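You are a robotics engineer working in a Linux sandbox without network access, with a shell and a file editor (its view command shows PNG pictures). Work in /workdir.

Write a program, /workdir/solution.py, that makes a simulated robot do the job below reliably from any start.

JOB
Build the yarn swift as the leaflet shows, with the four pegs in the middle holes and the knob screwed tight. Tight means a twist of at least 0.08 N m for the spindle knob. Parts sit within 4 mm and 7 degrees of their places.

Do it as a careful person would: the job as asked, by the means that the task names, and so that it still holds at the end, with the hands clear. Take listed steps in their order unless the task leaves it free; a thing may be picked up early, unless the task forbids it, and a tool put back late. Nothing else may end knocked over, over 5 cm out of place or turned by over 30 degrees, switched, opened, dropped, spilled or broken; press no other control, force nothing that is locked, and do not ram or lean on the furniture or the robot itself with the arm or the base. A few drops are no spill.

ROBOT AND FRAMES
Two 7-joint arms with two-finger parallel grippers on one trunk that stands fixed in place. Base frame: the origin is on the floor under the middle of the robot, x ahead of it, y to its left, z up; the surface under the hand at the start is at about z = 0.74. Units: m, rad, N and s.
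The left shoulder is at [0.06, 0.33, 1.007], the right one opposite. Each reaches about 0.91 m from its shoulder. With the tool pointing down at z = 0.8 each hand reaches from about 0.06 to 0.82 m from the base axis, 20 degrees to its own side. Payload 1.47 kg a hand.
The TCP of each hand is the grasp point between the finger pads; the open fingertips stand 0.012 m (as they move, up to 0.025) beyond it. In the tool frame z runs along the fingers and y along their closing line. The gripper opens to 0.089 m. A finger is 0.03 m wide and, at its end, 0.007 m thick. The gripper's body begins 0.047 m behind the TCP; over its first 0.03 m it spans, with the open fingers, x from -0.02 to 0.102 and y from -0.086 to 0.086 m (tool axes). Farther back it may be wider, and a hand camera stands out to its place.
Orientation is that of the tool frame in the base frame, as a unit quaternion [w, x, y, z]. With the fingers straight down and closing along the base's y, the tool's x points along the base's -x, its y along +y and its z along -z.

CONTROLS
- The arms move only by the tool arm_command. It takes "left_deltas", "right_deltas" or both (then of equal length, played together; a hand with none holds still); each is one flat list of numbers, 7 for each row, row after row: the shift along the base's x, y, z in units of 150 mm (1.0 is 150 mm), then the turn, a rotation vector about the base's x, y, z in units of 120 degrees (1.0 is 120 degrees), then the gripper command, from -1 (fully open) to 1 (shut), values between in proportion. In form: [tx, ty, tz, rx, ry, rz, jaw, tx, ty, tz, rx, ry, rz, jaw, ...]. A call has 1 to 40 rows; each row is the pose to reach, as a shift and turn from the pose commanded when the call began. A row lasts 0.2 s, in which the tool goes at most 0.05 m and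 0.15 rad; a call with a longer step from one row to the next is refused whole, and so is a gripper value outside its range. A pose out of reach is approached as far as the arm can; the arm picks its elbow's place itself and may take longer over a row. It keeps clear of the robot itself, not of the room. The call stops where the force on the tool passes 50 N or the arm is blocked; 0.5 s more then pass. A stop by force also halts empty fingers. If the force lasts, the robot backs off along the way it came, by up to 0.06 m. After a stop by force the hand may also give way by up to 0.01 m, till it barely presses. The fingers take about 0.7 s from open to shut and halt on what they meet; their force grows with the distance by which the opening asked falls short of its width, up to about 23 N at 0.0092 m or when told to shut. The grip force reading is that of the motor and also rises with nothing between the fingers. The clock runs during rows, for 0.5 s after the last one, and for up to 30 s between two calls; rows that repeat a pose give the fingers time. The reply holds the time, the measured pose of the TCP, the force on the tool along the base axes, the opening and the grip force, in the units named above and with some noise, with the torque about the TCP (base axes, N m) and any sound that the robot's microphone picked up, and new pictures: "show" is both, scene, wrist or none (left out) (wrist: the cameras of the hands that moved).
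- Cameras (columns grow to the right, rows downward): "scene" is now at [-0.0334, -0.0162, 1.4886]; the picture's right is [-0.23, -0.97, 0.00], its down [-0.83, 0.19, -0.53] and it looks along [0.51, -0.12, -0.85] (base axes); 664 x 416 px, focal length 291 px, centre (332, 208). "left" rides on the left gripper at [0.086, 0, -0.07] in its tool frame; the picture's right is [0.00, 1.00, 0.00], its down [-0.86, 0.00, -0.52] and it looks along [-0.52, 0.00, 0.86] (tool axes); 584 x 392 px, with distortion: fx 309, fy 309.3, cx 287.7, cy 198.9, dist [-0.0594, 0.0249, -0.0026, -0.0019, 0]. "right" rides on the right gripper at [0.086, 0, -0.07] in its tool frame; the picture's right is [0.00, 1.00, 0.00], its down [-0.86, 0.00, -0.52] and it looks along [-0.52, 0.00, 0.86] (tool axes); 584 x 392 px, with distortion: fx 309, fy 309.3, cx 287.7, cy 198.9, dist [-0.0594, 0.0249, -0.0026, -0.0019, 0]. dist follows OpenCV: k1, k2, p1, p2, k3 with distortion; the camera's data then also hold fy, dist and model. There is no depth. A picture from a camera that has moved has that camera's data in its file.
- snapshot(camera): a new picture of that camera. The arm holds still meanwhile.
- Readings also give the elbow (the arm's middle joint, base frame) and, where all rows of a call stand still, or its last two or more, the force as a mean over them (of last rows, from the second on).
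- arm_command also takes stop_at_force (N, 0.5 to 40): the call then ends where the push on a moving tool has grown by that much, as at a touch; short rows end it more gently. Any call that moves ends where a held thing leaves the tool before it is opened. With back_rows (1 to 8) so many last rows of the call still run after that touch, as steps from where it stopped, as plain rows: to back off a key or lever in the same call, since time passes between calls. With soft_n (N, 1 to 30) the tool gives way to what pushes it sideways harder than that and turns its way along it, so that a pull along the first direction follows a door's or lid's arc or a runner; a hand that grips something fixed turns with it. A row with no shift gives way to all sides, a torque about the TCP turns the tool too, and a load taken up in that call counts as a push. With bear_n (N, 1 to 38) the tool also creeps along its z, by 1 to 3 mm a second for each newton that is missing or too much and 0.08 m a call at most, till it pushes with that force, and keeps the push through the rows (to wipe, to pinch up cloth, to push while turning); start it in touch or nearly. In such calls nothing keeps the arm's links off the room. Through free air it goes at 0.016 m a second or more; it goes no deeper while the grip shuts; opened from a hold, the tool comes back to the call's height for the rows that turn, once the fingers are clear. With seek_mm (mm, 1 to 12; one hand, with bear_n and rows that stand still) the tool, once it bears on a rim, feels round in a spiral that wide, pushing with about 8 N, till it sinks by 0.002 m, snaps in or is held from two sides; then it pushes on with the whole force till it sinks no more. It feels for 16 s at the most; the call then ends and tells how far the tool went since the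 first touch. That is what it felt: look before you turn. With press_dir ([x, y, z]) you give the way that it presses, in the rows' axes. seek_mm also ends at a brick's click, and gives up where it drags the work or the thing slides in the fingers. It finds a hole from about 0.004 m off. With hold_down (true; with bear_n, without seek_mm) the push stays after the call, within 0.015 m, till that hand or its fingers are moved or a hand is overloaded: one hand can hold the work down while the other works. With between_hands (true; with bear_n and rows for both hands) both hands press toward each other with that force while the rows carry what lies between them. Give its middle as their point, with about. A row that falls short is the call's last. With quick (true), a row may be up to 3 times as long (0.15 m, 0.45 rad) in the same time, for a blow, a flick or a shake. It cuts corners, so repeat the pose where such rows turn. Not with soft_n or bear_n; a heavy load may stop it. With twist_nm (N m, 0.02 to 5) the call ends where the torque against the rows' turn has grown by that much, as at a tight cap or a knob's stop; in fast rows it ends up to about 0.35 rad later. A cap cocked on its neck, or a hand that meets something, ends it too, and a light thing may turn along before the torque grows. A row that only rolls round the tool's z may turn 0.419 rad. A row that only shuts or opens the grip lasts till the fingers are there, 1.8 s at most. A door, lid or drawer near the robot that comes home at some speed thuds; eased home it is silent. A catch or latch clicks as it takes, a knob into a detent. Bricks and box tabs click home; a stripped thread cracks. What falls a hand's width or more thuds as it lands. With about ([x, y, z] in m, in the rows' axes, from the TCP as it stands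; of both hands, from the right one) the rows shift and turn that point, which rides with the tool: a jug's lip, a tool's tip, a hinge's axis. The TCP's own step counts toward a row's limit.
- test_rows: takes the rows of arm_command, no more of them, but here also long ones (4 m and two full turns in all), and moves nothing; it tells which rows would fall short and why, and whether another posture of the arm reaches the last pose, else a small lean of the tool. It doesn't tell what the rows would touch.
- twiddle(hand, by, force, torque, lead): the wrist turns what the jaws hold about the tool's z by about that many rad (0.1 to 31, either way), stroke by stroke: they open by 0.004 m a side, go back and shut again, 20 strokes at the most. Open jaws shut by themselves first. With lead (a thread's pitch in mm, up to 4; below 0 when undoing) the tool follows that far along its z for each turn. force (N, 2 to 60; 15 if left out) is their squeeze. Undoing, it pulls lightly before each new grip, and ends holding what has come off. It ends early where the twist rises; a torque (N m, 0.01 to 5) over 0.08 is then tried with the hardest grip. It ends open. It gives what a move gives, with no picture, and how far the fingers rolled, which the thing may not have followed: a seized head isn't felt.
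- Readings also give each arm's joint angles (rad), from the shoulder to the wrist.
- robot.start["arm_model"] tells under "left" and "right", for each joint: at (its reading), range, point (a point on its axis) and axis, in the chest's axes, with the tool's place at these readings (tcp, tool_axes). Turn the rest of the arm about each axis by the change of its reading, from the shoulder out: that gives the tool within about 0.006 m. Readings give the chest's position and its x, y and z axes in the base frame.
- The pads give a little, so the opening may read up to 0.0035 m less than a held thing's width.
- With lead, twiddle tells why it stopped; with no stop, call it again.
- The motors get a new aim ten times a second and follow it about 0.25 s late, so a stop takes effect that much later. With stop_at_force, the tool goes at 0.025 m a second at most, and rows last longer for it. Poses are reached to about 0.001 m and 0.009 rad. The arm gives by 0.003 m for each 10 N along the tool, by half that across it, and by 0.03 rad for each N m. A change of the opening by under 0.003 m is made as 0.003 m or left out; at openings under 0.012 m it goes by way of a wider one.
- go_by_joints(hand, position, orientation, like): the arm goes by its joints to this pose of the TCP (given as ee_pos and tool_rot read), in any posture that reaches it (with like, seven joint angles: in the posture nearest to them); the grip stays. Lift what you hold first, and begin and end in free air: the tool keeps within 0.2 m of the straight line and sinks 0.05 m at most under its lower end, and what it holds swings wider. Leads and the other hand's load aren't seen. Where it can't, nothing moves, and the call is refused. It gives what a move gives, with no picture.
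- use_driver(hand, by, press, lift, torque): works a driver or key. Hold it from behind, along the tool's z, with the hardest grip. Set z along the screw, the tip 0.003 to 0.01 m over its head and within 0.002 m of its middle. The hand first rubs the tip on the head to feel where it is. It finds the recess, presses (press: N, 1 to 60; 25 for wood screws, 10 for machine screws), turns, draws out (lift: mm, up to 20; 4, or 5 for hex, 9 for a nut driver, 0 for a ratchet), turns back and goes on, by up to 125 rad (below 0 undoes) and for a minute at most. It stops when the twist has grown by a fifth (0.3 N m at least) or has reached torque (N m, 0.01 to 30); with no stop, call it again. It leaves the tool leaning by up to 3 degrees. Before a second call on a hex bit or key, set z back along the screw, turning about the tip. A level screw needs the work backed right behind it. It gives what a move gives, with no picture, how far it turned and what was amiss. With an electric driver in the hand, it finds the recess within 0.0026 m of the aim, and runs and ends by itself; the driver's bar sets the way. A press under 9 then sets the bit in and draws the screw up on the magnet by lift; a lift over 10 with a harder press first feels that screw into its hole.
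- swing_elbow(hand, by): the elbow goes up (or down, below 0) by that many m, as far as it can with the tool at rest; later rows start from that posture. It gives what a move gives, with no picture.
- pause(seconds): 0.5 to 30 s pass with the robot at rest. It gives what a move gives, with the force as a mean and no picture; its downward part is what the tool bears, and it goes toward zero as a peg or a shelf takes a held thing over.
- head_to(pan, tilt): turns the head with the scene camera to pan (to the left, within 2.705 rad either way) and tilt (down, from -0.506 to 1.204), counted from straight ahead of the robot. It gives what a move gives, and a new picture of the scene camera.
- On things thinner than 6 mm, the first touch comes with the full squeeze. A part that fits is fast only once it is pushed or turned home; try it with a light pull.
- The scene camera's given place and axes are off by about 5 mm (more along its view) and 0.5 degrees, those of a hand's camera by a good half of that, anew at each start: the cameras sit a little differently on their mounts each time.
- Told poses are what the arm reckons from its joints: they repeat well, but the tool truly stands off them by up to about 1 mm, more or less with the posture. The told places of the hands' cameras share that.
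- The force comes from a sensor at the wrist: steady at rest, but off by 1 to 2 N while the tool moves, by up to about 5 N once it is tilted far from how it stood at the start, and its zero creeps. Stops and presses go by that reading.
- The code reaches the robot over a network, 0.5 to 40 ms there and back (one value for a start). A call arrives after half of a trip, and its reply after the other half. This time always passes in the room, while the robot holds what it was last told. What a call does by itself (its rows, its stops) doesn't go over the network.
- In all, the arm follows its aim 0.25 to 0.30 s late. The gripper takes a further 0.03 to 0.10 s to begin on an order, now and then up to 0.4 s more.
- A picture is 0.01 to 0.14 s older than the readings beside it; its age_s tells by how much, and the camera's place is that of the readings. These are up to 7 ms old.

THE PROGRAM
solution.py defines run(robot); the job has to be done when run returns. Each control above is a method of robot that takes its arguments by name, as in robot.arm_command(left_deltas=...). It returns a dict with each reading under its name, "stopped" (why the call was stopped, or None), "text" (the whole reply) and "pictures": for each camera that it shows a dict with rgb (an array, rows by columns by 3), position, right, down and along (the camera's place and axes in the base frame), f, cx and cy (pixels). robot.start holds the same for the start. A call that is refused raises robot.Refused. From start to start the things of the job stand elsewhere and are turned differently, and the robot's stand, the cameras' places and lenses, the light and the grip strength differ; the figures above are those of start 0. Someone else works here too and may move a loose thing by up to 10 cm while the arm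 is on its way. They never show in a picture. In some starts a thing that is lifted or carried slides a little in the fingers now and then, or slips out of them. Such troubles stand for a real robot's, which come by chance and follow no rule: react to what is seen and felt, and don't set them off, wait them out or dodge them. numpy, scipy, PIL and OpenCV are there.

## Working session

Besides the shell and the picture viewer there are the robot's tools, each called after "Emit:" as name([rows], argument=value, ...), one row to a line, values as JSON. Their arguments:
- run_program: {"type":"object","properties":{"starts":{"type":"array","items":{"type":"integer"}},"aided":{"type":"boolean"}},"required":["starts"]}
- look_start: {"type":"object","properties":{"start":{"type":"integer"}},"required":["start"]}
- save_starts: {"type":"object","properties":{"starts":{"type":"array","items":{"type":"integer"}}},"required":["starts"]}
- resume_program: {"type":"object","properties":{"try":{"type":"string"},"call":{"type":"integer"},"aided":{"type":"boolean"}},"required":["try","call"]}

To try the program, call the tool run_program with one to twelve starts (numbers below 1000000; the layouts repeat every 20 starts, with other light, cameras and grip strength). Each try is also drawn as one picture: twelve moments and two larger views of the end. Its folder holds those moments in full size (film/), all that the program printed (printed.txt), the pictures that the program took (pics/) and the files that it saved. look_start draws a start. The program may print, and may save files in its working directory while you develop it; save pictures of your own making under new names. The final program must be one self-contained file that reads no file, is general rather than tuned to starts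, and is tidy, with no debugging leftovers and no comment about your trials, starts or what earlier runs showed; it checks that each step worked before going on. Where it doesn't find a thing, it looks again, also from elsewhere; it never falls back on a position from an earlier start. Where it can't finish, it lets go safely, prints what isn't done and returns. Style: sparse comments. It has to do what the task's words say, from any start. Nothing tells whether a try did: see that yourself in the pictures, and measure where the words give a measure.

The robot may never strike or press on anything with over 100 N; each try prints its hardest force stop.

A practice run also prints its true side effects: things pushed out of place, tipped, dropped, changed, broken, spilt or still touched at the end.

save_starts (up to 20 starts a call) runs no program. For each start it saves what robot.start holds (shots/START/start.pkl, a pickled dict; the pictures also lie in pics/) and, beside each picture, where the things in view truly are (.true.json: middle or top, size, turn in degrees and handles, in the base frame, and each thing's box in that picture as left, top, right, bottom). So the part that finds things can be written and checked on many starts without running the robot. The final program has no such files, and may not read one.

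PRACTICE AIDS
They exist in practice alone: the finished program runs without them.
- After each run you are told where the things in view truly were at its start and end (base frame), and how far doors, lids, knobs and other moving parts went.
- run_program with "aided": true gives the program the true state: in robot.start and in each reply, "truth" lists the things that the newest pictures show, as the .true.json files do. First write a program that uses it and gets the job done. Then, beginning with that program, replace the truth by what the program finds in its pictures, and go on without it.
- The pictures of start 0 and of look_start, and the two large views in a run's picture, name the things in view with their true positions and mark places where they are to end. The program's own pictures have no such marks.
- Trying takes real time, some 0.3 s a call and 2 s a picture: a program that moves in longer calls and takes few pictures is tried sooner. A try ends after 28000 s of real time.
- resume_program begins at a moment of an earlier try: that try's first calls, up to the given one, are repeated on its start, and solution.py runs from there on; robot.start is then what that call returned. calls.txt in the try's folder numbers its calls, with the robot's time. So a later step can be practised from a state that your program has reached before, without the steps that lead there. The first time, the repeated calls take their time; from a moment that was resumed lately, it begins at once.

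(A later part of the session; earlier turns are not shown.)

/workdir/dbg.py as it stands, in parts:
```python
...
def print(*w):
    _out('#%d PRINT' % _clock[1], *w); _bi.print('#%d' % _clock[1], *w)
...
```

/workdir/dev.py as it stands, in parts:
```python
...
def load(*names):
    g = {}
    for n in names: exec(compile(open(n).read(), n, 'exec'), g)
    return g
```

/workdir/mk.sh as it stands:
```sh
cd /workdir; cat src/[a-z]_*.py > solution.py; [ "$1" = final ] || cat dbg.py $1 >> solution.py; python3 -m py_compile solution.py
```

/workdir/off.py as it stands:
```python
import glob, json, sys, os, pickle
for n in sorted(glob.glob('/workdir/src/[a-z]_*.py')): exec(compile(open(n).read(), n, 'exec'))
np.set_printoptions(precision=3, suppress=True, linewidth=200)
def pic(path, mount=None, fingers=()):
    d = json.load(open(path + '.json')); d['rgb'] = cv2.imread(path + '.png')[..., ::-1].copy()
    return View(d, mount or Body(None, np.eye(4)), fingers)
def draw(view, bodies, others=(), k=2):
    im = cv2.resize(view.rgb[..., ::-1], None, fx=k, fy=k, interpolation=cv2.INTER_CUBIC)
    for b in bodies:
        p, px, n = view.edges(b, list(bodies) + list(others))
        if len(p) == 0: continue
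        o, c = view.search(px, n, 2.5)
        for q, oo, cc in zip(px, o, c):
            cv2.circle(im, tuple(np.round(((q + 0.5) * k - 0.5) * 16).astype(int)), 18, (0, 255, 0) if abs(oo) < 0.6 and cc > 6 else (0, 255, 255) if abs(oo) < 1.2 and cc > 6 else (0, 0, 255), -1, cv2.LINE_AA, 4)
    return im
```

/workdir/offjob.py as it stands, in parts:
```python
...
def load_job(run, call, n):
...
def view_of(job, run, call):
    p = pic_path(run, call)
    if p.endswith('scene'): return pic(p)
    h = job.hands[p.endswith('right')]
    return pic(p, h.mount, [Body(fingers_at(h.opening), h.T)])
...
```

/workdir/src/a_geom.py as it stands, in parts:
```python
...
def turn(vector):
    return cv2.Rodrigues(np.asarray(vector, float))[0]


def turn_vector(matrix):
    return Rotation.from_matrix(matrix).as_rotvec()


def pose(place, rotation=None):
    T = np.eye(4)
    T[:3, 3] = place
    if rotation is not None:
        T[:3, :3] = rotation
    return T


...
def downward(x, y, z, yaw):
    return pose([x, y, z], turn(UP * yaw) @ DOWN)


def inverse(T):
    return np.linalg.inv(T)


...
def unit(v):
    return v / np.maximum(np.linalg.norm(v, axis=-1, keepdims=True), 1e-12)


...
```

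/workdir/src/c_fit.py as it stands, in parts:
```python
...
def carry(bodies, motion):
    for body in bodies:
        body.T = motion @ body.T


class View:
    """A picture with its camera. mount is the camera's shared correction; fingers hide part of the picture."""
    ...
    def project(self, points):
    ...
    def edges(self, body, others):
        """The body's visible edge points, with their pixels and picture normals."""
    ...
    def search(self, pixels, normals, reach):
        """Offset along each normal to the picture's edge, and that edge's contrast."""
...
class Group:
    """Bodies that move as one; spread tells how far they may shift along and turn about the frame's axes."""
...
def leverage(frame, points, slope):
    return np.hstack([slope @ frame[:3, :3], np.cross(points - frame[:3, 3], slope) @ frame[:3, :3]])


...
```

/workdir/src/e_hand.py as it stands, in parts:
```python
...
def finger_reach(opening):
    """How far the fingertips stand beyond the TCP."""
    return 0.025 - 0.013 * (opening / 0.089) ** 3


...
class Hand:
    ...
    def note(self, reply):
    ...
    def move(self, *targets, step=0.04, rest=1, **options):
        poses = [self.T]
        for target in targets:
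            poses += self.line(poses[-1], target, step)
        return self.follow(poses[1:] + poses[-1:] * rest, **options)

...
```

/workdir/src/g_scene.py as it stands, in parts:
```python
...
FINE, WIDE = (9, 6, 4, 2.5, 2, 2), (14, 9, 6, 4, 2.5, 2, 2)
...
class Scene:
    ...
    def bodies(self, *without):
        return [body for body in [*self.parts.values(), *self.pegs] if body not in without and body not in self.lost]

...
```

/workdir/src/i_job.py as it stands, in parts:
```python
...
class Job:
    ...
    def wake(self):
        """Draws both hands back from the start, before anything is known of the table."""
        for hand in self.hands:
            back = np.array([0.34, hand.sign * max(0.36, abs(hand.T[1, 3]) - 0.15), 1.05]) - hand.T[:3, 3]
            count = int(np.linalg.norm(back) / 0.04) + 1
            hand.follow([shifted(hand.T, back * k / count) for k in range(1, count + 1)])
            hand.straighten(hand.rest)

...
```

```bash
cd /workdir; sed -n 200,471p src/i_job.py; cat dbg.py offjob.py
```

```text
        hand.move(shifted(target, -UP * 0.005), step=0.002, rest=0, stop_at_force=3)
        self.check_hold(hand)
        self.release(hand)

    def line_up(self, hand, goal, support, height):
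        """Brings the held part to a height over its seat, seeing both in one picture; gives the tool's pose at the seat."""
        scene = self.scene
        for _ in range(5):
            view = hand.look()
            self.check_hold(hand)
            if not scene.spot_load(view, hand):
                raise Trouble(f"the {hand.held.name} can't be made out between the fingers")
            if not scene.spot(view, support):
                self.travel(hand, at_height(hand.T, max(hand.T[2, 3], TABLE + 0.2)))
                if not scene.spot(hand.look(), support):
                    scene.lose(support)
                    raise Trouble(f'the {support.name} is not where it was')
            target = goal() @ inverse(hand.hold)
            miss = hand.held.T[:3, 3] - goal()[:3, 3] - UP * height
            log('miss', miss * 1000, np.degrees(turn_vector(hand.held.T[:3, :3] @ goal()[:3, :3].T)))
            if np.hypot(*miss[:2]) > 0.008:
                if not self.planner.is_free(hand.held, goal(), scene.company(support)):
                    raise Trouble(f'there is no room for the {hand.held.name}')
                self.travel(hand, shifted(target, UP * (height + 0.03)))
                continue
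            hand.move(at_height(target, hand.T[2, 3]), shifted(target, UP * height), step=0.006)
            if np.abs(miss).max() < 0.0015 and np.abs(hand.held.T - shifted(goal(), UP * height)).max() < 0.02:
                break
        return target

    def lower(self, hand, goal, support, height, short=0.0):
        """Lowers the held part from a height onto its seat, or till it rests at most short above it."""
        self.travel(hand, shifted(goal() @ inverse(hand.hold), UP * (height + 0.025)))
        for _ in range(4):
            target = self.line_up(hand, goal, support, height)
            beyond = 0.001 if hand.held.name == 'peg' else 0.003
            hand.move(at_height(target, hand.T[2, 3]), shifted(target, -UP * beyond), step=0.0015, rest=0, stop_at_force=3)
            self.check_hold(hand)
            left = hand.T[2, 3] - target[2, 3]
            log('lowered', left * 1000, hand.force, bool(hand.reply['stopped']))
            if left < 0.002 + short:
                return
            height = height if hand.held.name == 'peg' else left + 0.004
            hand.move(shifted(hand.T, UP * (height - left)), step=0.003)
        raise Trouble(f"the {hand.held.name} doesn't go home")

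    def confirm(self, hand, body, goal, slack=0.0):
        """Looks whether a part that was let go sits where it belongs, and counts it as built."""
        scene = self.scene
        for turned in (0.0, 1.2):
            view = self.look_at(body.T[:3, 3], [hand], yaw_of(hand.T) + turned, 0.21 if body.name == 'peg' else 0.18)
            before = goal()
            if scene.spot_swift(view):
                body.T = goal() @ inverse(before) @ body.T
                if scene.seated(view, body, goal(), slack):
                    body.T = at_height(goal(), body.T[2, 3]) if slack else body.T if body.name in BARS else goal()
                    scene.built.append(body)
                    scene.glance(view)
                    return
        scene.lose(body)
        raise Trouble(f"the {body.name} doesn't sit right")

    # ------------------------------------------------------------ the steps

    def lay_foot(self):
        scene, foot = self.scene, self.scene.parts['spindle foot']
        site = self.planner.site()
        if site is not None:
            plan = self.pick(foot, [site])
            self.set_down(plan.hand, plan.place)
        before = foot.T
        view = self.look_at(foot.T[:3, 3])
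        if not scene.spot(view, foot):
            scene.lose(foot)
            raise Trouble('the spindle foot is not where it was')
        scene.glance(view, foot)
        if apart(before, foot.T) < 0.012:
            scene.built.append(foot)

    def mount(self, name):
        """Threads a part onto the spindle."""
        scene, body = self.scene, self.scene.parts[name]
        plan = self.pick(body, [scene.seat(name)])
        hand, spin = plan.hand, inverse(scene.seat(name)) @ plan.place
        height = SPINDLE + 0.004 - SEATS[name][0] - {'cross foot': FOOT[2] / 2, 'upper arm': ARM[2] / 2}.get(name, 0)
        slack = 0.009 if name == 'knob' else 0.0
        self.lower(hand, lambda: scene.seat(name) @ spin, scene.built[0], height, slack)
        if name == 'knob':
            self.stroke(hand)
        self.release(hand)
        self.confirm(hand, body, lambda: scene.seat(name) @ spin, slack)

    def stroke(self, hand):
        """Turns the knob as far as the wrist goes; the push keeps the feet from turning along. Tells whether it got stiff."""
        return hand.roll(max(hand.wrist(hand.T) + STROKE, 0.3), bear_n=PRESS, twist_nm=0.07)

    def tighten(self, hand, zero):
        """Turns on in small steps and gives the highest twist that the knob bore."""
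        best = 0.0
        for k in range(10):
            hand.roll(0.05, 0.025, bear_n=PRESS + 3 * (k > 5), hold_down=True)
            best = max(best, hand.twist() - zero)
            log('twist', best, hand.force, hand.T[:3, 3] * 1000)
            if best > 1.55 * TIGHT or k > 2 and best < 0.5 * TIGHT:
                break
        return best

    def screw(self):
        scene, knob = self.scene, self.scene.parts['knob']
        hold = holds('knob')[0][1]

        def grasp(hand, wrist):
            place = at_height(scene.seat('knob'), knob.T[2, 3])
            return flat(*place[:3, 3], hand.bearing(place) + np.pi + wrist) @ inverse(hold)

        hand = min(self.hands, key=lambda hand: self.planner.rate(hand, [grasp(hand, w) for w in np.linspace(-STROKE, STROKE, 9)], knob).max()
                   + apart(hand.T, knob.T))
        hand.grip(GRIPS['knob'][0] + JAW_PLAY)
        self.travel(hand, shifted(grasp(hand, STROKE), UP * 0.04))
        for _ in range(22):
            view = hand.look()
            if not scene.spot_swift(view):
                scene.lose(knob)
                raise Trouble('the swift is not where it was')
            if not scene.track(view, [knob], (0.0004, 0.0004, 0.001, 0.001, 0.001, 0), least=0.5):
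                scene.built.remove(knob)
                scene.lose(knob)
                raise Trouble('the knob is not on the spindle')
            target = grasp(hand, STROKE)
            log('knob', (knob.T[:3, 3] - scene.seat('knob')[:3, 3]) * 1000, np.degrees(yaw_of(scene.built[0].T)), apart(target, hand.T) * 1000)
            if apart(target, hand.T) > 0.006:
                self.travel(hand, shifted(target, UP * 0.04))
                continue
            if hand.move(at_height(target, hand.T[2, 3]), target, step=0.004, stop_at_force=4):
                raise Trouble('the fingers met something at the knob')
            zero = hand.twist()
            hand.grip(0)
            twist = self.tighten(hand, zero) if self.stroke(hand) else 0.0
            knob.T = at_height(knob.T, max(knob.T[2, 3] - PITCH * STROKE / np.pi, scene.seat('knob')[2, 3]))
            hand.jaw = -0.05
            hand.move(shifted(hand.T, UP * 0.006), rest=2)
            if twist > 1.2 * TIGHT:
                self.release(hand)
                scene.built.remove(knob)
                self.confirm(hand, knob, lambda: scene.seat('knob'))
                self.tight = True
                return
            hand.move(shifted(grasp(hand, STROKE), UP * 0.002))
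        raise Trouble("the knob doesn't get tight")

    def plant(self):
        """Sets one more peg into a middle hole."""
        scene = self.scene
        vacant = scene.vacant(scene.holes())
        peg = min((peg for peg in scene.pegs if peg not in scene.built), key=lambda peg: (peg in scene.racked, peg.T[0, 3]))
        plan = self.pick(peg, [scene.holes()[k] for k in vacant])
        hand, hole = plan.hand, vacant[plan.goal]
        spin = inverse(scene.holes()[hole]) @ plan.place
        self.lower(hand, lambda: scene.holes()[hole] @ spin, scene.built[0], TENON + 0.017)
        self.release(hand)
        self.confirm(hand, peg, lambda: scene.holes()[hole] @ spin)

    def square_arms(self, miss):
        """Turns the arms on the spindle, to stand over the feet."""
        scene = self.scene
        options = []
        for arm in (scene.parts[name] for name in ARMS):
            for yaw in (0, np.pi):
                hold = inverse(flat(0, 0, 0, yaw) @ downward(0.062, 0, 0.003, 0) @ pose([0, 0, -finger_reach(ARM[1])]))
                poses = [arm.T @ flat(0, 0, 0, -a) @ inverse(hold) for a in (0, miss)]
                options += [(self.planner.rate(hand, poses, arm).max() + apart(hand.T, arm.T), hand, arm, hold) for hand in self.hands]
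        cost, hand, arm, hold = min(options, key=lambda option: option[0])
        if np.isinf(cost) or not self.reach_for(hand, arm, hold):
            raise Trouble("can't get at the arms")
        hand.grip(0)
        hold, start = inverse(hand.T) @ arm.T, arm.T
        count = int(abs(miss) / 0.03) + 1
        hand.follow([start @ flat(0, 0, 0, -miss * k / count) @ inverse(hold) for k in range(1, count + 1)], stop_at_force=8)
        carry([body for body in scene.built if body.name in (*ARMS, 'peg')], hand.T @ hold @ inverse(start))
        self.release(hand)

    def inspect(self):
        """Looks the whole swift over from two sides; whatever is amiss becomes a step to do again."""
        scene = self.scene
        centre = scene.built[0].T
        doubtful = [body for body in scene.built if body.name in ('peg', 'knob')]
        for k in range(3):
            view = self.look_at(centre[:3, 3], yaw=yaw_of(nearest_turn(centre, flat(0, 0, 0, np.pi), np.pi / 2)) + (0.3, -1.2, 1.2)[k], height=0.24)
            if not scene.spot_swift(view):
                scene.lose(scene.built[0])
                raise Trouble('the swift is not where it was')
            for body in list(doubtful):
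                seat = body.T
                if scene.seated(view, body, seat):
                    doubtful.remove(body)
                body.T = seat
            if k and not doubtful:
                break
        for body in doubtful:
            scene.built.remove(body)
            scene.lose(body)
            self.tight &= body.name != 'knob'
        miss = np.mean([wrap(yaw_of(scene.parts[arm].T) - yaw_of(scene.parts[foot].T), np.pi) for arm, foot in zip(ARMS, FEET)])
        log('inspect', len(doubtful), np.degrees(miss))
        if abs(miss) > 0.05:
            self.square_arms(miss)
        else:
            self.checked = not doubtful

    def steps(self):
        """What is left to do, in order, as (words, action)."""
        scene = self.scene
        if not scene.room:
            yield 'look over the table', self.survey
        for hand in self.hands:
            if not hand.calibrated:
                yield f'check the {hand.side} camera', lambda: self.calibrate(hand)
        for body in scene.lost:
            yield f'find the {body.name}', lambda: self.find(body)
        if not scene.built:
            yield 'lay the spindle foot', self.lay_foot
        for name in list(SEATS)[1:]:
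            if scene.parts[name] not in scene.built:
                yield f'put the {name} on', lambda: self.mount(name)
        if not self.tight:
            yield 'screw the knob tight', self.screw
        for peg in scene.pegs:
            if peg not in scene.built:
                yield 'set a peg', self.plant
        if not self.checked:
            yield 'check the swift', self.inspect

    def let_go(self):
        """Puts down whatever is held and takes the fingers clear."""
        scene = self.scene
        for hand in self.hands:
            body = hand.held
            if body:
                goals = [T for goal in self.planner.clearings(body, hand.T[:3, 3]) for T in spins(goal, body.name)]
                costs = self.planner.rate(hand, [T @ inverse(hand.hold) for T in goals], body) + 0.02 * np.arange(len(goals)) / len(goals)
                try:
                    self.set_down(hand, goals[costs.argmin()])
                except Trouble:
                    hand.move(at_height(hand.T, TABLE + 0.02), step=0.003, rest=0, stop_at_force=3)
                    scene.lose(body)
            if hand.T[2, 3] < TABLE + 0.15 or hand.jaw == 1:
                self.release(hand)

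    def attempt(self, words, action):
        log('step', words)
        try:
            action()
        except Exception as trouble:
            log('trouble', trouble)
            print(f'{words}: {trouble}')
            return False
        return True

    def build(self):
        setbacks = Counter()
        while (step := next(self.steps(), None)) and max(setbacks.values(), default=0) < 6:
            if not self.attempt(*step):
                self.attempt('let go', self.let_go)
                setbacks[step[0], len(self.scene.built)] += 1
        for hand in self.hands:
            self.attempt(f'take the {hand.side} hand away', lambda: self.park(hand))
        left = dict.fromkeys(words for words, _ in self.steps())
        print('Not done: ' + '; '.join(left) if left else 'The yarn swift is built.')


def run(robot):
    Job(robot).build()


import pickle as _pk, os as _os, time as _time, builtins as _bi, traceback as _tb
np.set_printoptions(precision=2, suppress=True, linewidth=220)
_n = [0]
_clock = [0.0, 0]
_job = [None]
_logf = open('log.txt', 'w')
def _out(*w):
    _bi.print(*w, file=_logf, flush=True)
def print(*w):
    _out('#%d PRINT' % _clock[1], *w); _bi.print('#%d' % _clock[1], *w)
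def _draw(view, bodies, others, k=2):
    im = cv2.resize(view.rgb[..., ::-1], None, fx=k, fy=k, interpolation=cv2.INTER_CUBIC)
    for b in bodies:
        p, px, n = view.edges(b, list(bodies) + list(others))
        if len(p) == 0: continue
        o, c = view.search(px, n, 2.5)
        for q, oo, cc in zip(px, o, c):
            cv2.circle(im, tuple(np.round(((q + 0.5) * k - 0.5) * 16).astype(int)), 18, (0, 255, 0) if abs(oo) < 0.6 and cc > 6 else (0, 255, 255) if abs(oo) < 1.2 and cc > 6 else (0, 0, 255), -1, cv2.LINE_AA, 4)
    return im
def _state(job):
    sc = job.scene; all_ = [*sc.parts.values(), *sc.pegs]
    ix = lambda l: [all_.index(b) for b in l]
    return dict(T=[b.T for b in all_], built=ix(sc.built), racked=ix(sc.racked), lost=ix(sc.lost),
                room={k: (np.float16(v) if isinstance(v, np.ndarray) and v.ndim == 2 else v) for k, v in vars(sc.room).items()} if sc.room else None,
                job={k: v for k, v in vars(job).items() if isinstance(v, (bool, int, float, np.bool_))},
                hands=[dict(mount=h.mount.T, calibrated=h.calibrated, jaw=h.jaw, hold=h.hold, T=h.T, opening=h.opening, held=all_.index(h.held) if h.held else None) for h in job.hands])
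def _restore(job, st):
    sc = job.scene; all_ = [*sc.parts.values(), *sc.pegs]
    for b, T in zip(all_, st['T']): b.T = T
    sc.built, sc.racked, sc.lost = ([all_[i] for i in st[k]] for k in ('built', 'racked', 'lost'))
    if st['room']:
        sc.room = Room.__new__(Room); vars(sc.room).update({k: (np.float32(v) if isinstance(v, np.ndarray) else v) for k, v in st['room'].items()})
    vars(job).update(st['job'])
    for h, d in zip(job.hands, st['hands']):
        h.mount.T, h.calibrated, h.jaw, h.hold = d['mount'], d['calibrated'], d['jaw'], d['hold']
        h.held = None if d['held'] is None else all_[d['held']]
_states = {}
_rooms = {}
def _checkpoint():
    st = _state(_job[0]); key = id(_job[0].scene.room)
    if st['room']: st['room'] = _rooms.setdefault(key, (st['room'], _job[0].scene.room))[0]
    _states[_clock[1]] = st
def log(*w):
    if w[0] == 'track':
        _, view, bodies, others, (score, Ts) = w
        for b, T in zip(bodies, Ts): b.T = T
        _n[0] += 1
        _out('   [%d] track %s%s %.2f' % (_n[0], bodies[0].name, '+%d' % (len(bodies) - 1) if len(bodies) > 1 else '', score), bodies[0].T[:3, 3].round(4) * 1000, '%.1f' % np.degrees(yaw_of(bodies[0].T)))
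        if score < 0.7 and not (len(bodies) == 1 and bodies[0] in _job[0].scene.built and bodies[0].name in BARS):
            cv2.imwrite('t%03d.jpg' % _n[0], _draw(view, bodies, others), [cv2.IMWRITE_JPEG_QUALITY, 80])
        return
    if w[0] == 'trouble':
        if not isinstance(w[1], Trouble): _out(_tb.format_exc())
        return
    if w[0] == 'step': _checkpoint()
    _out('#%d %.0fs' % (_clock[1], _clock[0]), *[round(float(x), 3) if isinstance(x, (float, np.floating)) else x for x in w])
class _Proxy:
    def __init__(s, r): s.__dict__['r'] = r
    def __getattr__(s, k):
        f = getattr(s.r, k)
        if k in ('start', 'Refused'): return f
        def g(**kw):
            out = f(**kw); _clock[1] += 1; _clock[0] = out.get('clock', _clock[0])
            extra = [l for l in out['text'].split('\n') if not l.startswith(('left', 'right', 'chest', 'head', 'clock', 'taken'))]
            extra = [l for l in extra if 'changed by as much' not in l and 'torque grew' not in l]
            if extra: _out('   !!', _clock[1], k, extra)
            if k == 'snapshot': _checkpoint()
            return out
        return g
_RESUME = None
def run(robot):
    t0 = _time.time()
    job = _job[0] = Job(_Proxy(robot))
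    try:
        if _RESUME:
            _restore(job, _pk.load(open('/workdir/runs/%s/states.pkl' % _RESUME[0], 'rb'))[_RESUME[1]]); _clock[1] = _RESUME[1]
            for h in job.hands: h.note(robot.start)
            if '_resumed' in globals(): _resumed(job)
        job.build()
    finally:
        _pk.dump(_states, open('states.pkl', 'wb'))
        _out('wall %.0f s, cpu %.0f s' % (_time.time() - t0, _time.process_time()))
from off import *
import pickle
class _R:
    class Refused(Exception): pass
    def __init__(s, n): s.start = pickle.load(open('/workdir/shots/%d/start.pkl' % n, 'rb'))
def load_job(run, call, n):
    job = Job(_R(n))
    st = pickle.load(open('/workdir/runs/%s/states.pkl' % run, 'rb'))[call]
    sc = job.scene; all_ = [*sc.parts.values(), *sc.pegs]
    for b, T in zip(all_, st['T']): b.T = T
    sc.built, sc.racked, sc.lost = ([all_[i] for i in st[k]] for k in ('built', 'racked', 'lost'))
    if st['room']:
        sc.room = Room.__new__(Room); vars(sc.room).update({k: (np.float32(v) if isinstance(v, np.ndarray) else v) for k, v in st['room'].items()})
    vars(job).update(st['job'])
    for h, d in zip(job.hands, st['hands']):
        h.mount.T, h.calibrated, h.jaw, h.hold, h.T, h.opening = d['mount'], d['calibrated'], d['jaw'], d['hold'], d['T'], d['opening']
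        h.held = None if d['held'] is None else all_[d['held']]
    return job
def pic_path(run, call):
    calls = [l.split() for l in open('/workdir/runs/%s/calls.txt' % run) if l[0].isdigit()]
    shots = [int(c[0]) for c in calls if c[-1] in ('snapshot', 'head_to')]
    files = sorted((f for f in glob.glob('/workdir/runs/%s/pics/*.png' % run) if not os.path.basename(f).startswith('000')), key=lambda f: int(os.path.basename(f).split('_')[0]))
    return files[len(files) - len(shots) + shots.index(call)][:-4]
def view_of(job, run, call):
    p = pic_path(run, call)
    if p.endswith('scene'): return pic(p)
    h = job.hands[p.endswith('right')]
    return pic(p, h.mount, [Body(fingers_at(h.opening), h.T)])
import off as _off
def _log(*w):
    if w[0] == 'track':
        _, view, bodies, others, (score, Ts) = w
        print('   track %s+%d %.2f' % (bodies[0].name, len(bodies) - 1, score), Ts[0][:3, 3] * 1000, '%.1f' % np.degrees(yaw_of(Ts[0])))
    else: print(*w)
_off.log = _log
```

```bash
cd /workdir; cat off.py plot.py mont.py; ls; ls runs; nproc; free -g
```

```text
import glob, json, sys, os, pickle
for n in sorted(glob.glob('/workdir/src/[a-z]_*.py')): exec(compile(open(n).read(), n, 'exec'))
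np.set_printoptions(precision=3, suppress=True, linewidth=200)
def pic(path, mount=None, fingers=()):
    d = json.load(open(path + '.json')); d['rgb'] = cv2.imread(path + '.png')[..., ::-1].copy()
    return View(d, mount or Body(None, np.eye(4)), fingers)
def draw(view, bodies, others=(), k=2):
    im = cv2.resize(view.rgb[..., ::-1], None, fx=k, fy=k, interpolation=cv2.INTER_CUBIC)
    for b in bodies:
        p, px, n = view.edges(b, list(bodies) + list(others))
        if len(p) == 0: continue
        o, c = view.search(px, n, 2.5)
        for q, oo, cc in zip(px, o, c):
            cv2.circle(im, tuple(np.round(((q + 0.5) * k - 0.5) * 16).astype(int)), 18, (0, 255, 0) if abs(oo) < 0.6 and cc > 6 else (0, 255, 255) if abs(oo) < 1.2 and cc > 6 else (0, 0, 255), -1, cv2.LINE_AA, 4)
    return im
from offjob import *
def top_map(job, extra=(), k=4):
    sc = job.scene; room = sc.room
    im = np.zeros(GRID_X.shape + (3,), np.uint8); im[room.to_edge > 0] = (170, 210, 170)
    im[room.to_clutter == 0] = (0, 0, 200); im[GRID_X > room.leaflet_front] = (230, 230, 230)
    im = cv2.resize(im, None, fx=k, fy=k, interpolation=cv2.INTER_NEAREST)
    def px(p): return np.int32((((np.asarray(p)[..., :2] - CORNER) / CELL + 0.5) * k)[..., ::-1])
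    for b in sorted(sc.bodies(), key=lambda b: b.T[2, 3]):
        for h in b.shape.hulls():
            c = cv2.convexHull(px(apply(b.T, h)))
            cv2.fillConvexPoly(im, c, {'ring': (160, 160, 0), 'knob': (200, 100, 255), 'peg': (20, 40, 80)}.get(b.name, (60, 90, 140) if b.name in FEET else (120, 180, 230)))
            cv2.polylines(im, [c], True, (0, 0, 0), 1)
    for pts in extra:
        for p in px(pts): cv2.circle(im, tuple(int(v) for v in p), 1, (255, 0, 0), -1)
    return im[::-1, ::-1][30 * k:-20 * k, 90 * k:-40 * k]
import sys,cv2,numpy as np
def mont(files,out,cols=2,scale=1.0,crop=None):
    ims=[]
    for f in files:
        im=cv2.imread(f)
        if crop: im=im[crop[1]:crop[3],crop[0]:crop[2]]
        im=cv2.resize(im,None,fx=scale,fy=scale,interpolation=cv2.INTER_CUBIC if scale>1 else cv2.INTER_AREA)
        cv2.putText(im,f[-28:],(3,12),0,0.4,(0,255,255),1)
        ims.append(im)
    h=max(i.shape[0] for i in ims);w=max(i.shape[1] for i in ims)
    rows=(len(ims)+cols-1)//cols
    M=np.zeros((rows*h,cols*w,3),np.uint8)
    for k,i in enumerate(ims): M[k//cols*h:k//cols*h+i.shape[0],k%cols*w:k%cols*w+i.shape[1]]=i
    cv2.imwrite(out,M)
if __name__=='__main__':
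    mont(sys.argv[4:],sys.argv[1],int(sys.argv[2]),float(sys.argv[3]))
__pycache__
base.py
dbg.py
dev.py
e1.py
e2.py
e3.py
mk.sh
mont.py
off.py
offjob.py
pics
plot.py
runs
shots
solution.py
src
src_012
start0
t1.py
t2.py
t3.py
t4.py
t5.py
t6.py
t7.py
v
002_start0
003_start5
004_start9
005_start9
006_start9
007_start9
008_start9
009_start9
010_start9
011_start0
011_start1
012_start0
012_start1
012_start2
012_start3
013_start10
013_start11
013_start13
013_start15
013_start17
013_start19
013_start4
013_start6
013_start7
013_start8
2
               total        used        free      shared  buff/cache   available
Mem:               3           0           3           0           0           3
Swap:              0           0           0
```

View /workdir/start0/pics/000_scene.png

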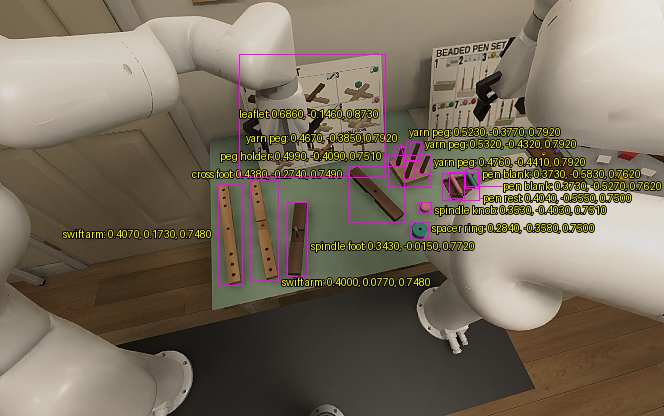

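```bash
cd /workdir; ls runs/013_start8 | head -30; cat runs/013_start8/printed.txt | head -30; ls runs/013_start8/pics | wc -l; grep -v "track.* 0\.[789]\|track.* 1.00" runs/013_start4/log.txt | head -150
```

```text
calls.txt
film
film.png
log.txt
pics
printed.txt
solution.py
states.pkl
t009.jpg
t010.jpg
t024.jpg
t070.jpg
t071.jpg
t084.jpg
t135.jpg
t150.jpg
t212.jpg
t218.jpg
#16 check the right camera: the cross foot is not where it was
#338 set a peg: the peg doesn't go home
#375 set a peg: the peg doesn't go home
#412 set a peg: the peg doesn't go home
#449 set a peg: the peg doesn't go home
#486 set a peg: the peg doesn't go home
#525 set a peg: the peg doesn't go home
#533 Not done: set a peg; check the swift
272
#0 0s step look over the table
#5 13s step check the left camera
   [1] track upper arm 0.23 [443.  193.  740.2] 3.3
#11 31s cal [-2.74  0.15  0.47] [-0.18 -0.02  0.09] [0.97 0.97 0.98]
   [6] track lower arm 0.33 [512.2  -8.9 740. ] 74.6
#11 31s step check the right camera
   [9] track lower arm 0.41 [504.4 -10.7 738.7] 75.7
#18 50s cal [-2.83  2.16 -6.14] [-0.04 -0.15 -0.03] [0.97 0.96 0.97]
   [16] track ring 0.00 [ 297.5 -325.   740. ] -0.0
   [17] track ring 0.00 [ 297.5 -325.   740. ] -0.0
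   [23] track holder+4 0.04 [ 495.9 -352.8  740. ] 22.4
#18 50s step lay the spindle foot
#18 50s site 24790 0.38 0.01 30.0 0.016 0.08 0.095 1.473 3.671
#18 50s site 27166 0.38 0.04 30.0 0.016 0.05 0.093 1.482 3.613
#18 50s site 23198 0.37 -0.01 130.0 0.01 0.046 0.104 1.725 3.789
#18 50s site 22414 0.38 -0.02 30.0 0.01 0.105 0.095 1.744 3.818
#18 50s plan spindle foot 0.042 left [ 0.32 -0.06  0.77] 2.108 0.002
   [31] track spindle foot 0.57 [342.9 -93.6 764.4] 120.6
#31 80s hold spindle foot 0.898 [38.99  0.28 26.87] [-0.02  0.25 -0.09]
   [33] track spindle foot 0.57 [379.2  38.8 769.5] -150.2
   [34] track spindle foot 0.57 [379.2  38.8 769.7] -150.2
#33 85s hold spindle foot 0.571 [37.91  0.56 26.59] [ 0.14 -0.18 -0.04]
#39 97s step put the cross foot on
#39 97s plan cross foot 0.462 left [ 0.35 -0.25  0.77] 3.079 0.001
   [38] track ring 0.20 [ 298.5 -321.5  739.9] 0.0
#50 111s hold cross foot 0.842 [38.41  0.14 28.01] [ 0.06 -0.21 -0.12]
#52 115s hold cross foot 0.842 [39.01  0.16 27.99] [-0.01 -0.01 -0.  ]
#52 115s miss [ 1.2  -0.15 25.03] [ 0.01 -0.28  0.36]
#54 117s hold cross foot 0.842 [39.06  0.04 27.98] [-0.05  0.06  0.02]
#54 117s miss [-0.3   0.24  0.09] [ 0.12 -0.41 -0.17]
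#57 128s lowered 0.525 [-0.3  0.3  0.6] True
#61 133s seated cross foot [-0.43 -0.6   0.53] 0.075 -0.061
#61 133s step put the ring on
#61 133s plan ring 0.44 right [ 0.28 -0.33  0.77] 3.142 0.0
#73 152s hold ring 0.88 [-0.65 -0.2  27.24] [-0.05 -0.1  -0.  ]
#75 156s hold ring 0.887 [-0.26  0.   27.25] [-0.01 -0.03  0.  ]
#75 156s miss [ 1.06 -2.29 24.97] [-0.01 -0.16 -0.09]
#77 158s hold ring 0.91 [-0.73  0.03 27.08] [-0.    0.02 -0.  ]
#77 158s miss [-0.55  0.03 -0.26] [-0.08  0.19  0.3 ]
#79 167s lowered 0.436 [ 0.  -0.6  0.7] True
#83 172s seated ring [ 0.22 -0.25  0.36] 0.601 -0.17
   [62] track knob 0.00 [ 377.6 -319.5  740.8] -0.0
   [63] track knob 0.00 [ 377.6 -319.5  740.8] -0.0
#83 172s step put the lower arm on
#83 172s plan lower arm 0.366 left [0.51 0.03 0.77] 1.302 0.001
#95 193s hold lower arm 0.789 [39.07  0.04 26.91] [-0.07 -0.13 -0.05]
#97 198s hold lower arm 0.873 [38.2   0.17 26.69] [ 0.02 -0.32  0.08]
#97 198s miss [-0.48  0.24 25.11] [-0.34  0.11 -0.22]
#99 200s hold lower arm 0.956 [38.03  0.26 26.56] [ 0.11  0.04 -0.04]
#99 200s miss [ 0.19 -0.14  0.47] [ 0.1  -0.34  0.22]
#101 205s lowered 15.144 [ 0.3 -0.1 -0.5] True
#103 206s hold lower arm 0.902 [38.27  0.32 26.65] [-0.05  0.05 -0.05]
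#103 206s miss [-0.04 -0.35  1.21] [ 0.18 -0.23 -0.38]
#105 211s lowered 0.96 [ 0.4 -0.3  0. ] True
#109 216s seated lower arm [-0.43  0.52  0.84] 0.261 -0.89
#109 216s step put the upper arm on
#109 216s plan upper arm 0.339 left [0.39 0.19 0.77] -3.083 0.002
#120 228s hold upper arm 0.934 [38.67  0.28 28.88] [ 0.03  0.03 -0.04]
#122 231s hold upper arm 0.934 [39.53  0.17 29.06] [-0.09 -0.16  0.1 ]
#122 231s miss [ 0.22 -0.51 24.04] [-0.47  0.22  0.33]
#124 233s hold upper arm 0.934 [39.4   0.23 28.95] [-0.07  0.01 -0.1 ]
#124 233s miss [-0.39  0.28  0.84] [ 0.21 -0.12 -0.14]
#126 239s lowered 0.624 [ 0.  -0.3  0.4] True
   [88] track spindle foot+2 0.39 [380.3  39.6 739.2] -150.4
#130 244s seated upper arm [ 0.58 -0.23  0.5 ] 0.482 -0.144
#130 244s step put the knob on
#130 244s plan knob 0.479 right [ 0.38 -0.32  0.77] -0.785 0.0
#142 265s hold knob 0.937 [-0.25  1.13 29.31] [ 0.03 -0.05 -0.  ]
#144 269s hold knob 0.903 [ 0.21  0.08 29.41] [0.02 0.   0.  ]
#144 269s miss [-1.27 -0.65 24.65] [ 0.41 -0.07 -0.64]
#146 271s hold knob 0.912 [-0.11  0.12 29.37] [ 0.03 -0.03 -0.  ]
#146 271s miss [ 0.2   0.04 -0.26] [-0.12 -0.01 -0.14]
#148 274s lowered 8.84 [ 0.1 -0.1  0.6] True
#153 283s seated knob [-0.06  0.85  8.27] 0.138 75.35
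#153 283s step screw the knob tight
#157 292s knob [0.09 0.33 8.42] -150.267 0.578
#167 313s knob [0.11 0.42 7.67] -150.715 2.503
#177 333s knob [0.19 0.51 6.94] -151.013 2.039
#187 352s knob [0.24 0.56 6.15] -151.226 0.828
#197 372s knob [0.27 0.56 5.43] -151.459 1.198
#207 392s knob [0.32 0.59 4.65] -151.775 1.865
#217 412s knob [0.36 0.63 3.87] -152.266 2.679
#227 432s knob [0.41 0.57 3.12] -152.454 2.389
#237 454s knob [0.46 0.53 2.33] -153.483 2.57
#247 473s knob [0.48 0.52 1.56] -154.079 2.863
#257 486s twist 0.073 [-2.51 -2.88  9.55] [390.4  61.8 823.9]
#261 490s twist 0.11 [-0.91 -2.98  9.03] [390.5  62.  823.9]
#265 494s twist 0.123 [-0.79 -1.22  8.42] [390.1  62.1 823.9]
#269 498s twist 0.123 [-1.17 -0.95  8.17] [390.3  62.3 823.8]
#273 502s twist 0.133 [-1.05 -1.33  8.2 ] [390.4  62.3 823.8]
#277 506s seated knob [-1.05  0.32  1.01] 0.077 60.485
   [123] track holder+4 0.00 [ 483.9 -358.3  740.3] 20.4
   [124] track holder+4 0.00 [ 483.9 -358.3  740.3] 20.4
#277 506s step set a peg
#277 506s plan peg 0.012 right [ 0.45 -0.34  0.83] -2.785 0.002
#288 523s hold peg 0.785 [-0.02  0.65 82.62] [-0.58 -0.12 -0.  ]
#290 527s hold peg 0.784 [-0.26  0.63 82.52] [ 0.11 -0.04 -0.  ]
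#290 527s miss [ 0.38  0.26 25.17] [-0.08 -0.25  0.16]
#292 529s hold peg 0.843 [ 0.01  0.77 82.55] [-0.05  0.01  0.  ]
#292 529s miss [ 0.57 -0.55  0.24] [-0.2  -0.18 -0.09]
#294 536s lowered -1.161 [-0.1 -0.5  0.6] False
#298 540s seated peg [-0.33 -0.06 -1.37] 0.235 -0.084
#298 540s step set a peg
#298 540s plan peg 0.002 right [ 0.47 -0.39  0.83] 2.976 0.001
#309 556s hold peg 0.843 [ 0.26 -0.26 82.83] [-0.43  0.1   0.  ]
#311 561s hold peg 0.878 [ 0.62  0.36 82.8 ] [-0.15 -0.06 -0.  ]
#311 561s miss [ 0.5  -0.17 24.5 ] [ 0.44 -0.31 -0.15]
#313 563s hold peg 0.892 [ 0.64  0.43 82.8 ] [ 0.24 -0.12 -0.  ]
#313 563s miss [-0.2  -0.63  0.17] [0.1  0.35 0.27]
#315 570s lowered -1.729 [ 0.1 -0.4  0.8] False
#319 574s seated peg [-0.76  0.62 -2.19] 0.285 0.273
#319 574s step set a peg
#319 574s plan peg 0.013 right [ 0.5  -0.32  0.83] -2.775 0.001
#330 590s hold peg 0.843 [ 0.31  0.53 82.35] [-0.38  0.05 -0.  ]
#332 594s hold peg 0.847 [ 0.2   0.58 82.28] [ 0.04 -0.13 -0.  ]
#332 594s miss [ 0.09 -0.58 24.85] [-0.11 -0.04 -0.25]
#334 596s hold peg 0.721 [ 0.3   0.63 82.39] [0.1  0.13 0.  ]
#334 596s miss [ 0.34 -0.12  0.24] [-0.27  0.11  0.29]
#336 603s lowered -0.761 [ 0.1 -0.1  0.6] False
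#340 607s seated peg [-1.28 -0.34 -2.02] 0.06 0.285
#340 607s step set a peg
#340 607s plan peg 0.004 right [ 0.52 -0.37  0.83] 2.978 0.003
#351 622s hold peg 0.873 [-0.14 -0.19 83.6 ] [-0.37  0.05 -0.  ]
#353 626s hold peg 0.915 [ 0.03  0.36 83.58] [-0.05 -0.05  0.  ]
#353 626s miss [ 0.21  0.28 24.08] [0.38 0.09 0.12]
#355 629s hold peg 0.87 [ 0.22  0.39 83.6 ] [-0.02  0.05  0.  ]
#355 629s miss [ 0.33 -0.11  0.56] [-0.23  0.11  0.13]
#357 635s lowered -0.741 [0.  0.1 0.9] False
#361 640s seated peg [ 0.22 -0.71 -1.49] 0.643 -0.337
#361 640s step check the swift
#363 643s seated knob [ 0.18  0.08 -0.36] 0.049 -0.0
   [170] track peg 0.66 [292.5  12.8 779.3] 56.6
#363 643s seated peg [ 0.02  0.04 -0.  ] 0.132 0.001
#363 643s seated peg [ 0.3   0.57 -1.44] 0.236 0.001
#363 643s seated peg [-0.54 -0.77 -1.27] 0.34 -0.0
   [173] track peg 0.00 [489.2 111.3 778.8] 71.6
#365 646s seated peg [ 0.29 -0.35 -1.31] 0.236 0.002
#365 646s inspect 0 -4.124
#377 662s step check the swift
#379 665s seated knob [ 0.2   0.05 -0.24] 0.033 -0.0
#379 665s seated peg [-0.46  0.15 -0.3 ] 0.142 0.0
#379 665s seated peg [ 0.33  0.56 -1.36] 0.266 0.0
#379 665s seated peg [-0.61 -0.85 -1.24] 0.37 -0.0
   [184] track peg 0.00 [486.4 116.9 778.9] 75.4
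#381 669s seated peg [ 0.45 -0.23 -1.3 ] 0.195 0.001
#381 669s inspect 0 3.465
#393 685s step check the swift
#395 688s seated knob [-0.06  0.01  0.03] 0.033 0.0
#395 688s seated peg [-0.48  0.3  -0.39] 0.192 -0.0
#395 688s seated peg [ 0.32  0.56 -1.52] 0.23 0.0
```

```bash
cd /workdir; cat > x1.py <<'EOF'

def run(robot):
    job = Job(robot)
    job.wake()
    h = job.hands[0]
    for k, T in enumerate([downward(0.35, 0.2, 0.98, np.pi), downward(0.45, 0.0, 0.98, np.pi - 1), downward(0.3, 0.1, 0.98, np.pi + 1.2), downward(0.5, 0.25, 0.98, np.pi + 0.2)]):
        h.move(T)
        a = h.T
        r = robot.snapshot(camera='left')
        if k == 0: _bi.print(list(r), list(r['pictures']['left']))
        v = View(r['pictures']['left'], h.mount)
        if 'left_ee_pos' in r: h.note(r)
        b = h.T
        h.note(robot.pause(seconds=1.0)); c = h.T
        r = robot.arm_command(left_deltas=[0,0,0,0,0,0,-1], show='wrist'); h.note(r); v2 = View(r['pictures']['left'], h.mount)
        f = lambda A, B: np.r_[(inverse(A) @ B)[:3, 3] * 1000, np.degrees(turn_vector((inverse(A) @ B)[:3, :3]))]
        _bi.print(f(a, v.told), f(b, v.told), '\n', f(c, v.told), f(h.T, v2.told), '\n', f(T, c))
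EOF
sh mk.sh x1.py
```

```text
(no output)
```

Emit:
run_program(starts=[8])

```text
start 8: the program ran to its end; ended at 32 s after 20 calls; force stops 0; side effects: none; picture: runs/014_start8/film.png
truly, at the start (base frame, m): spindle foot middle [0.658, -0.136, 0.772], turned 130.0 degrees; cross foot middle [0.542, -0.291, 0.749], turned 2.0 degrees; spacer ring middle [0.459, -0.389, 0.75], turned -4.0 degrees; swift arm middle [0.609, 0.042, 0.748], turned -174.0 degrees; swift arm middle [0.58, 0.148, 0.748], turned 3.0 degrees; yarn peg middle [0.588, -0.409, 0.792], turned -61.0 degrees; yarn peg middle [0.615, -0.458, 0.792], turned -61.0 degrees; yarn peg middle [0.637, -0.382, 0.792], turned -61.0 degrees; yarn peg middle [0.664, -0.431, 0.792], turned -61.0 degrees; spindle knob middle [0.521, -0.441, 0.751], turned -139.0 degrees; pen blank middle [0.573, -0.527, 0.762], turned -90.0 degrees; pen blank middle [0.573, -0.583, 0.762], turned -90.0 degrees; pen rest middle [0.604, -0.555, 0.75], turned -90.0 degrees; peg holder middle [0.626, -0.42, 0.751], turned -61.0 degrees; end knob middle [0.504, -0.695, 0.747], turned -90.0 degrees; end knob middle [0.504, -0.755, 0.747], turned -90.0 degrees
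truly, at the end (base frame, m): spindle foot middle [0.658, -0.136, 0.772], turned 130.0 degrees; cross foot middle [0.542, -0.291, 0.749], turned 2.0 degrees; spacer ring middle [0.459, -0.389, 0.75], turned -4.0 degrees; swift arm middle [0.609, 0.042, 0.748], turned -174.0 degrees; swift arm middle [0.58, 0.148, 0.748], turned 3.0 degrees; yarn peg middle [0.588, -0.409, 0.792], turned -61.0 degrees; yarn peg middle [0.615, -0.458, 0.792], turned -61.0 degrees; yarn peg middle [0.637, -0.382, 0.792], turned -61.0 degrees; yarn peg middle [0.664, -0.431, 0.792], turned -61.0 degrees; spindle knob middle [0.521, -0.441, 0.751], turned -139.0 degrees; pen blank middle [0.573, -0.527, 0.762], turned -90.0 degrees; pen blank middle [0.573, -0.583, 0.762], turned -90.0 degrees; pen rest middle [0.604, -0.555, 0.75], turned -90.0 degrees; peg holder middle [0.626, -0.42, 0.751], turned -61.0 degrees
['stopped', 'text', 'taken', 'pictures'] ['position', 'right', 'down', 'along', 'f', 'cx', 'cy', 'fy', 'dist', 'model', 'age_s', 'rgb']
[ 86.1   -0.21 -69.4  -24.45 -24.18  87.71] [ 86.1   -0.21 -69.4  -24.45 -24.18  87.71] 
 [ 86.1    0.43 -69.3  -24.36 -24.27  87.68] [ 86.3    0.03 -69.7  -24.38 -24.19  87.67] 
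 [-0.2   0.2   0.    0.11 -0.   -0.11]
[ 85.95  -0.28 -69.58 -24.23 -24.27  87.58] [ 85.95  -0.28 -69.58 -24.23 -24.27  87.58] 
 [ 86.39  -0.15 -69.78 -24.22 -24.29  87.64] [ 85.92  -0.33 -69.58 -24.24 -24.26  87.55] 
 [-0.57 -0.6   0.6   0.32  0.35  0.03]
[ 86.57  -0.13 -69.75 -24.57 -24.39  87.56] [ 86.57  -0.13 -69.75 -24.57 -24.39  87.56] 
 [ 86.51   0.14 -69.85 -24.56 -24.41  87.65] [ 86.53  -0.08 -69.85 -24.59 -24.37  87.6 ] 
 [-0.55 -0.32 -0.2  -0.35 -0.1   0.26]
[ 86.    -0.21 -69.39 -24.45 -24.15  87.6 ] [ 86.    -0.21 -69.39 -24.45 -24.15  87.6 ] 
 [ 86.45  -0.25 -69.39 -24.43 -24.18  87.71] [ 86.02  -0.13 -69.39 -24.42 -24.16  87.64] 
 [ 0.37 -0.33 -0.1  -0.1  -0.13 -0.02]
```

```bash
cd /workdir; cat > t8.py <<'EOF'
from offjob import *
import off
def fit2(view, body, others, spread, frame, bias_spread, reaches=FINE):
    g = Group([body], spread, frame); sp = np.r_[g.spread, bias_spread]; moved = np.zeros(7)
    for reach in reaches:
        points, pixels, normals = view.edges(body, others)
        offset, contrast = view.search(pixels, normals, reach)
        slope = np.stack([((view.project(points + e * 1e-5) - pixels) * normals).sum(1) / 1e-5 for e in np.eye(3)], 1)
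        weight = np.clip((contrast - 5) / 25, 0, 1)
        q = pixels + normals * offset[:, None]
        a, b = (cv2.remap(view.tones[..., 0].copy(), np.float32(q + s * 1.5 * normals)[None], None, cv2.INTER_LINEAR)[0] for s in (-1, 1))
        pol = (b - a) / (a + b + 10)
        J = np.c_[leverage(g.frame, points, slope), pol] * sp
        off_ = offset - pol * moved[6] * sp[6]
        step = np.zeros(7)
        for scale in np.geomspace(reach, max(0.5, reach / 5), 6):
            w = weight / (1 + ((off_ - J @ step) / scale) ** 2) ** 2
            step = np.linalg.solve(J.T @ (J * w[:, None]) + np.eye(7), J.T @ (w * off_) - moved)
        moved += step; d = step * sp
        carry([body], g.frame @ pose(d[:3], turn(d[3:6])) @ inverse(g.frame))
    return moved[6] * sp[6]
def linear(view, g):
    lin = (view.rgb.astype(np.float32) / 255) ** g * 255 / (g * 0.45 ** (g - 1))
    view.tones = cv2.GaussianBlur(lin, (0, 0), 0.7) @ np.float32([[0.33, 1.4, -0.5], [0.33, -1.4, -0.5], [0.33, 0, 1.0]])
if __name__ == '__main__':
  for n in (4, 6, 7, 8, 10, 13, 15):
    run = '013_start%d' % n
    st = pickle.load(open('runs/%s/states.pkl' % run, 'rb'))
    calls = [l.split() for l in open('/workdir/runs/%s/calls.txt' % run) if l[0].isdigit()]
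    shots = [int(c[0]) for c in calls if c[-1] == 'snapshot']
    ref = None; out = []
    for c in shots:
        s = st[c]; h = [d for d in s['hands'] if d['held'] is not None and d['held'] >= 7]
        if not h: ref = None; continue
        job = load_job(run, c, n); hand = [x for x in job.hands if x.held][0]; body = hand.held
        view = view_of(job, run, c)
        if ref is None: ref = inverse(view.told) @ hand.T @ hand.hold; k = 0
        k += 1
        if k > 3: continue
        pads = hand.T @ pose([0, 0, finger_reach(hand.opening) - 0.008]); row = []
        for g, bs in ((1, 0), (1, 2.0), (2.2, 0)):
            linear(view, g)
            T0 = body.T = view.told @ ref
            b = fit2(view, body, job.scene.bodies(body), (0.003, 0.001, 0.003, 0.012, 0.06, 0.008), pads, bs)
            d = inverse(hand.T)[:3, :3] @ (body.T[:3, 3] - T0[:3, 3]) * 1000
            los = unit(np.array([-86, 0, 153.])); row += [d @ los, d[0] * los[2] - d[2] * los[0]] + [b] * (bs > 0)
        out.append(row)
    out = np.array(out)
    print(n, len(out), 'mean', out.mean(0).round(2), 'sd', out.std(0).round(2))
EOF
python3 t8.py
```

```text
4 12 mean [ 0.16  0.47 -0.27  0.3  -0.3  -0.95  0.05] sd [0.69 1.51 0.71 0.91 0.34 0.32 0.28]
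6 12 mean [ 0.27  0.35 -0.66  0.25 -0.64 -1.07 -0.09] sd [0.54 1.45 0.7  0.87 0.32 0.26 0.16]
7 12 mean [ 0.48  0.14 -0.25  0.19 -0.42 -0.87  0.18] sd [0.33 0.22 0.28 0.2  0.1  0.44 0.2 ]
8 21 mean [-1.12 -0.22 -1.44 -0.18 -0.25 -2.62  0.01] sd [1.64 0.17 1.4  0.19 0.39 1.44 0.17]
10 12 mean [ 0.46  0.11 -0.14  0.16 -0.34 -0.83  0.2 ] sd [0.28 0.26 0.2  0.26 0.14 0.31 0.26]
13 12 mean [-0.28  0.32 -0.76  0.34 -0.28 -1.17  0.29] sd [0.77 0.41 0.7  0.42 0.24 0.54 0.44]
15 12 mean [ 0.58 -0.11 -0.14 -0.06 -0.43 -1.19 -0.02] sd [0.15 0.2  0.19 0.18 0.11 0.24 0.16]
```

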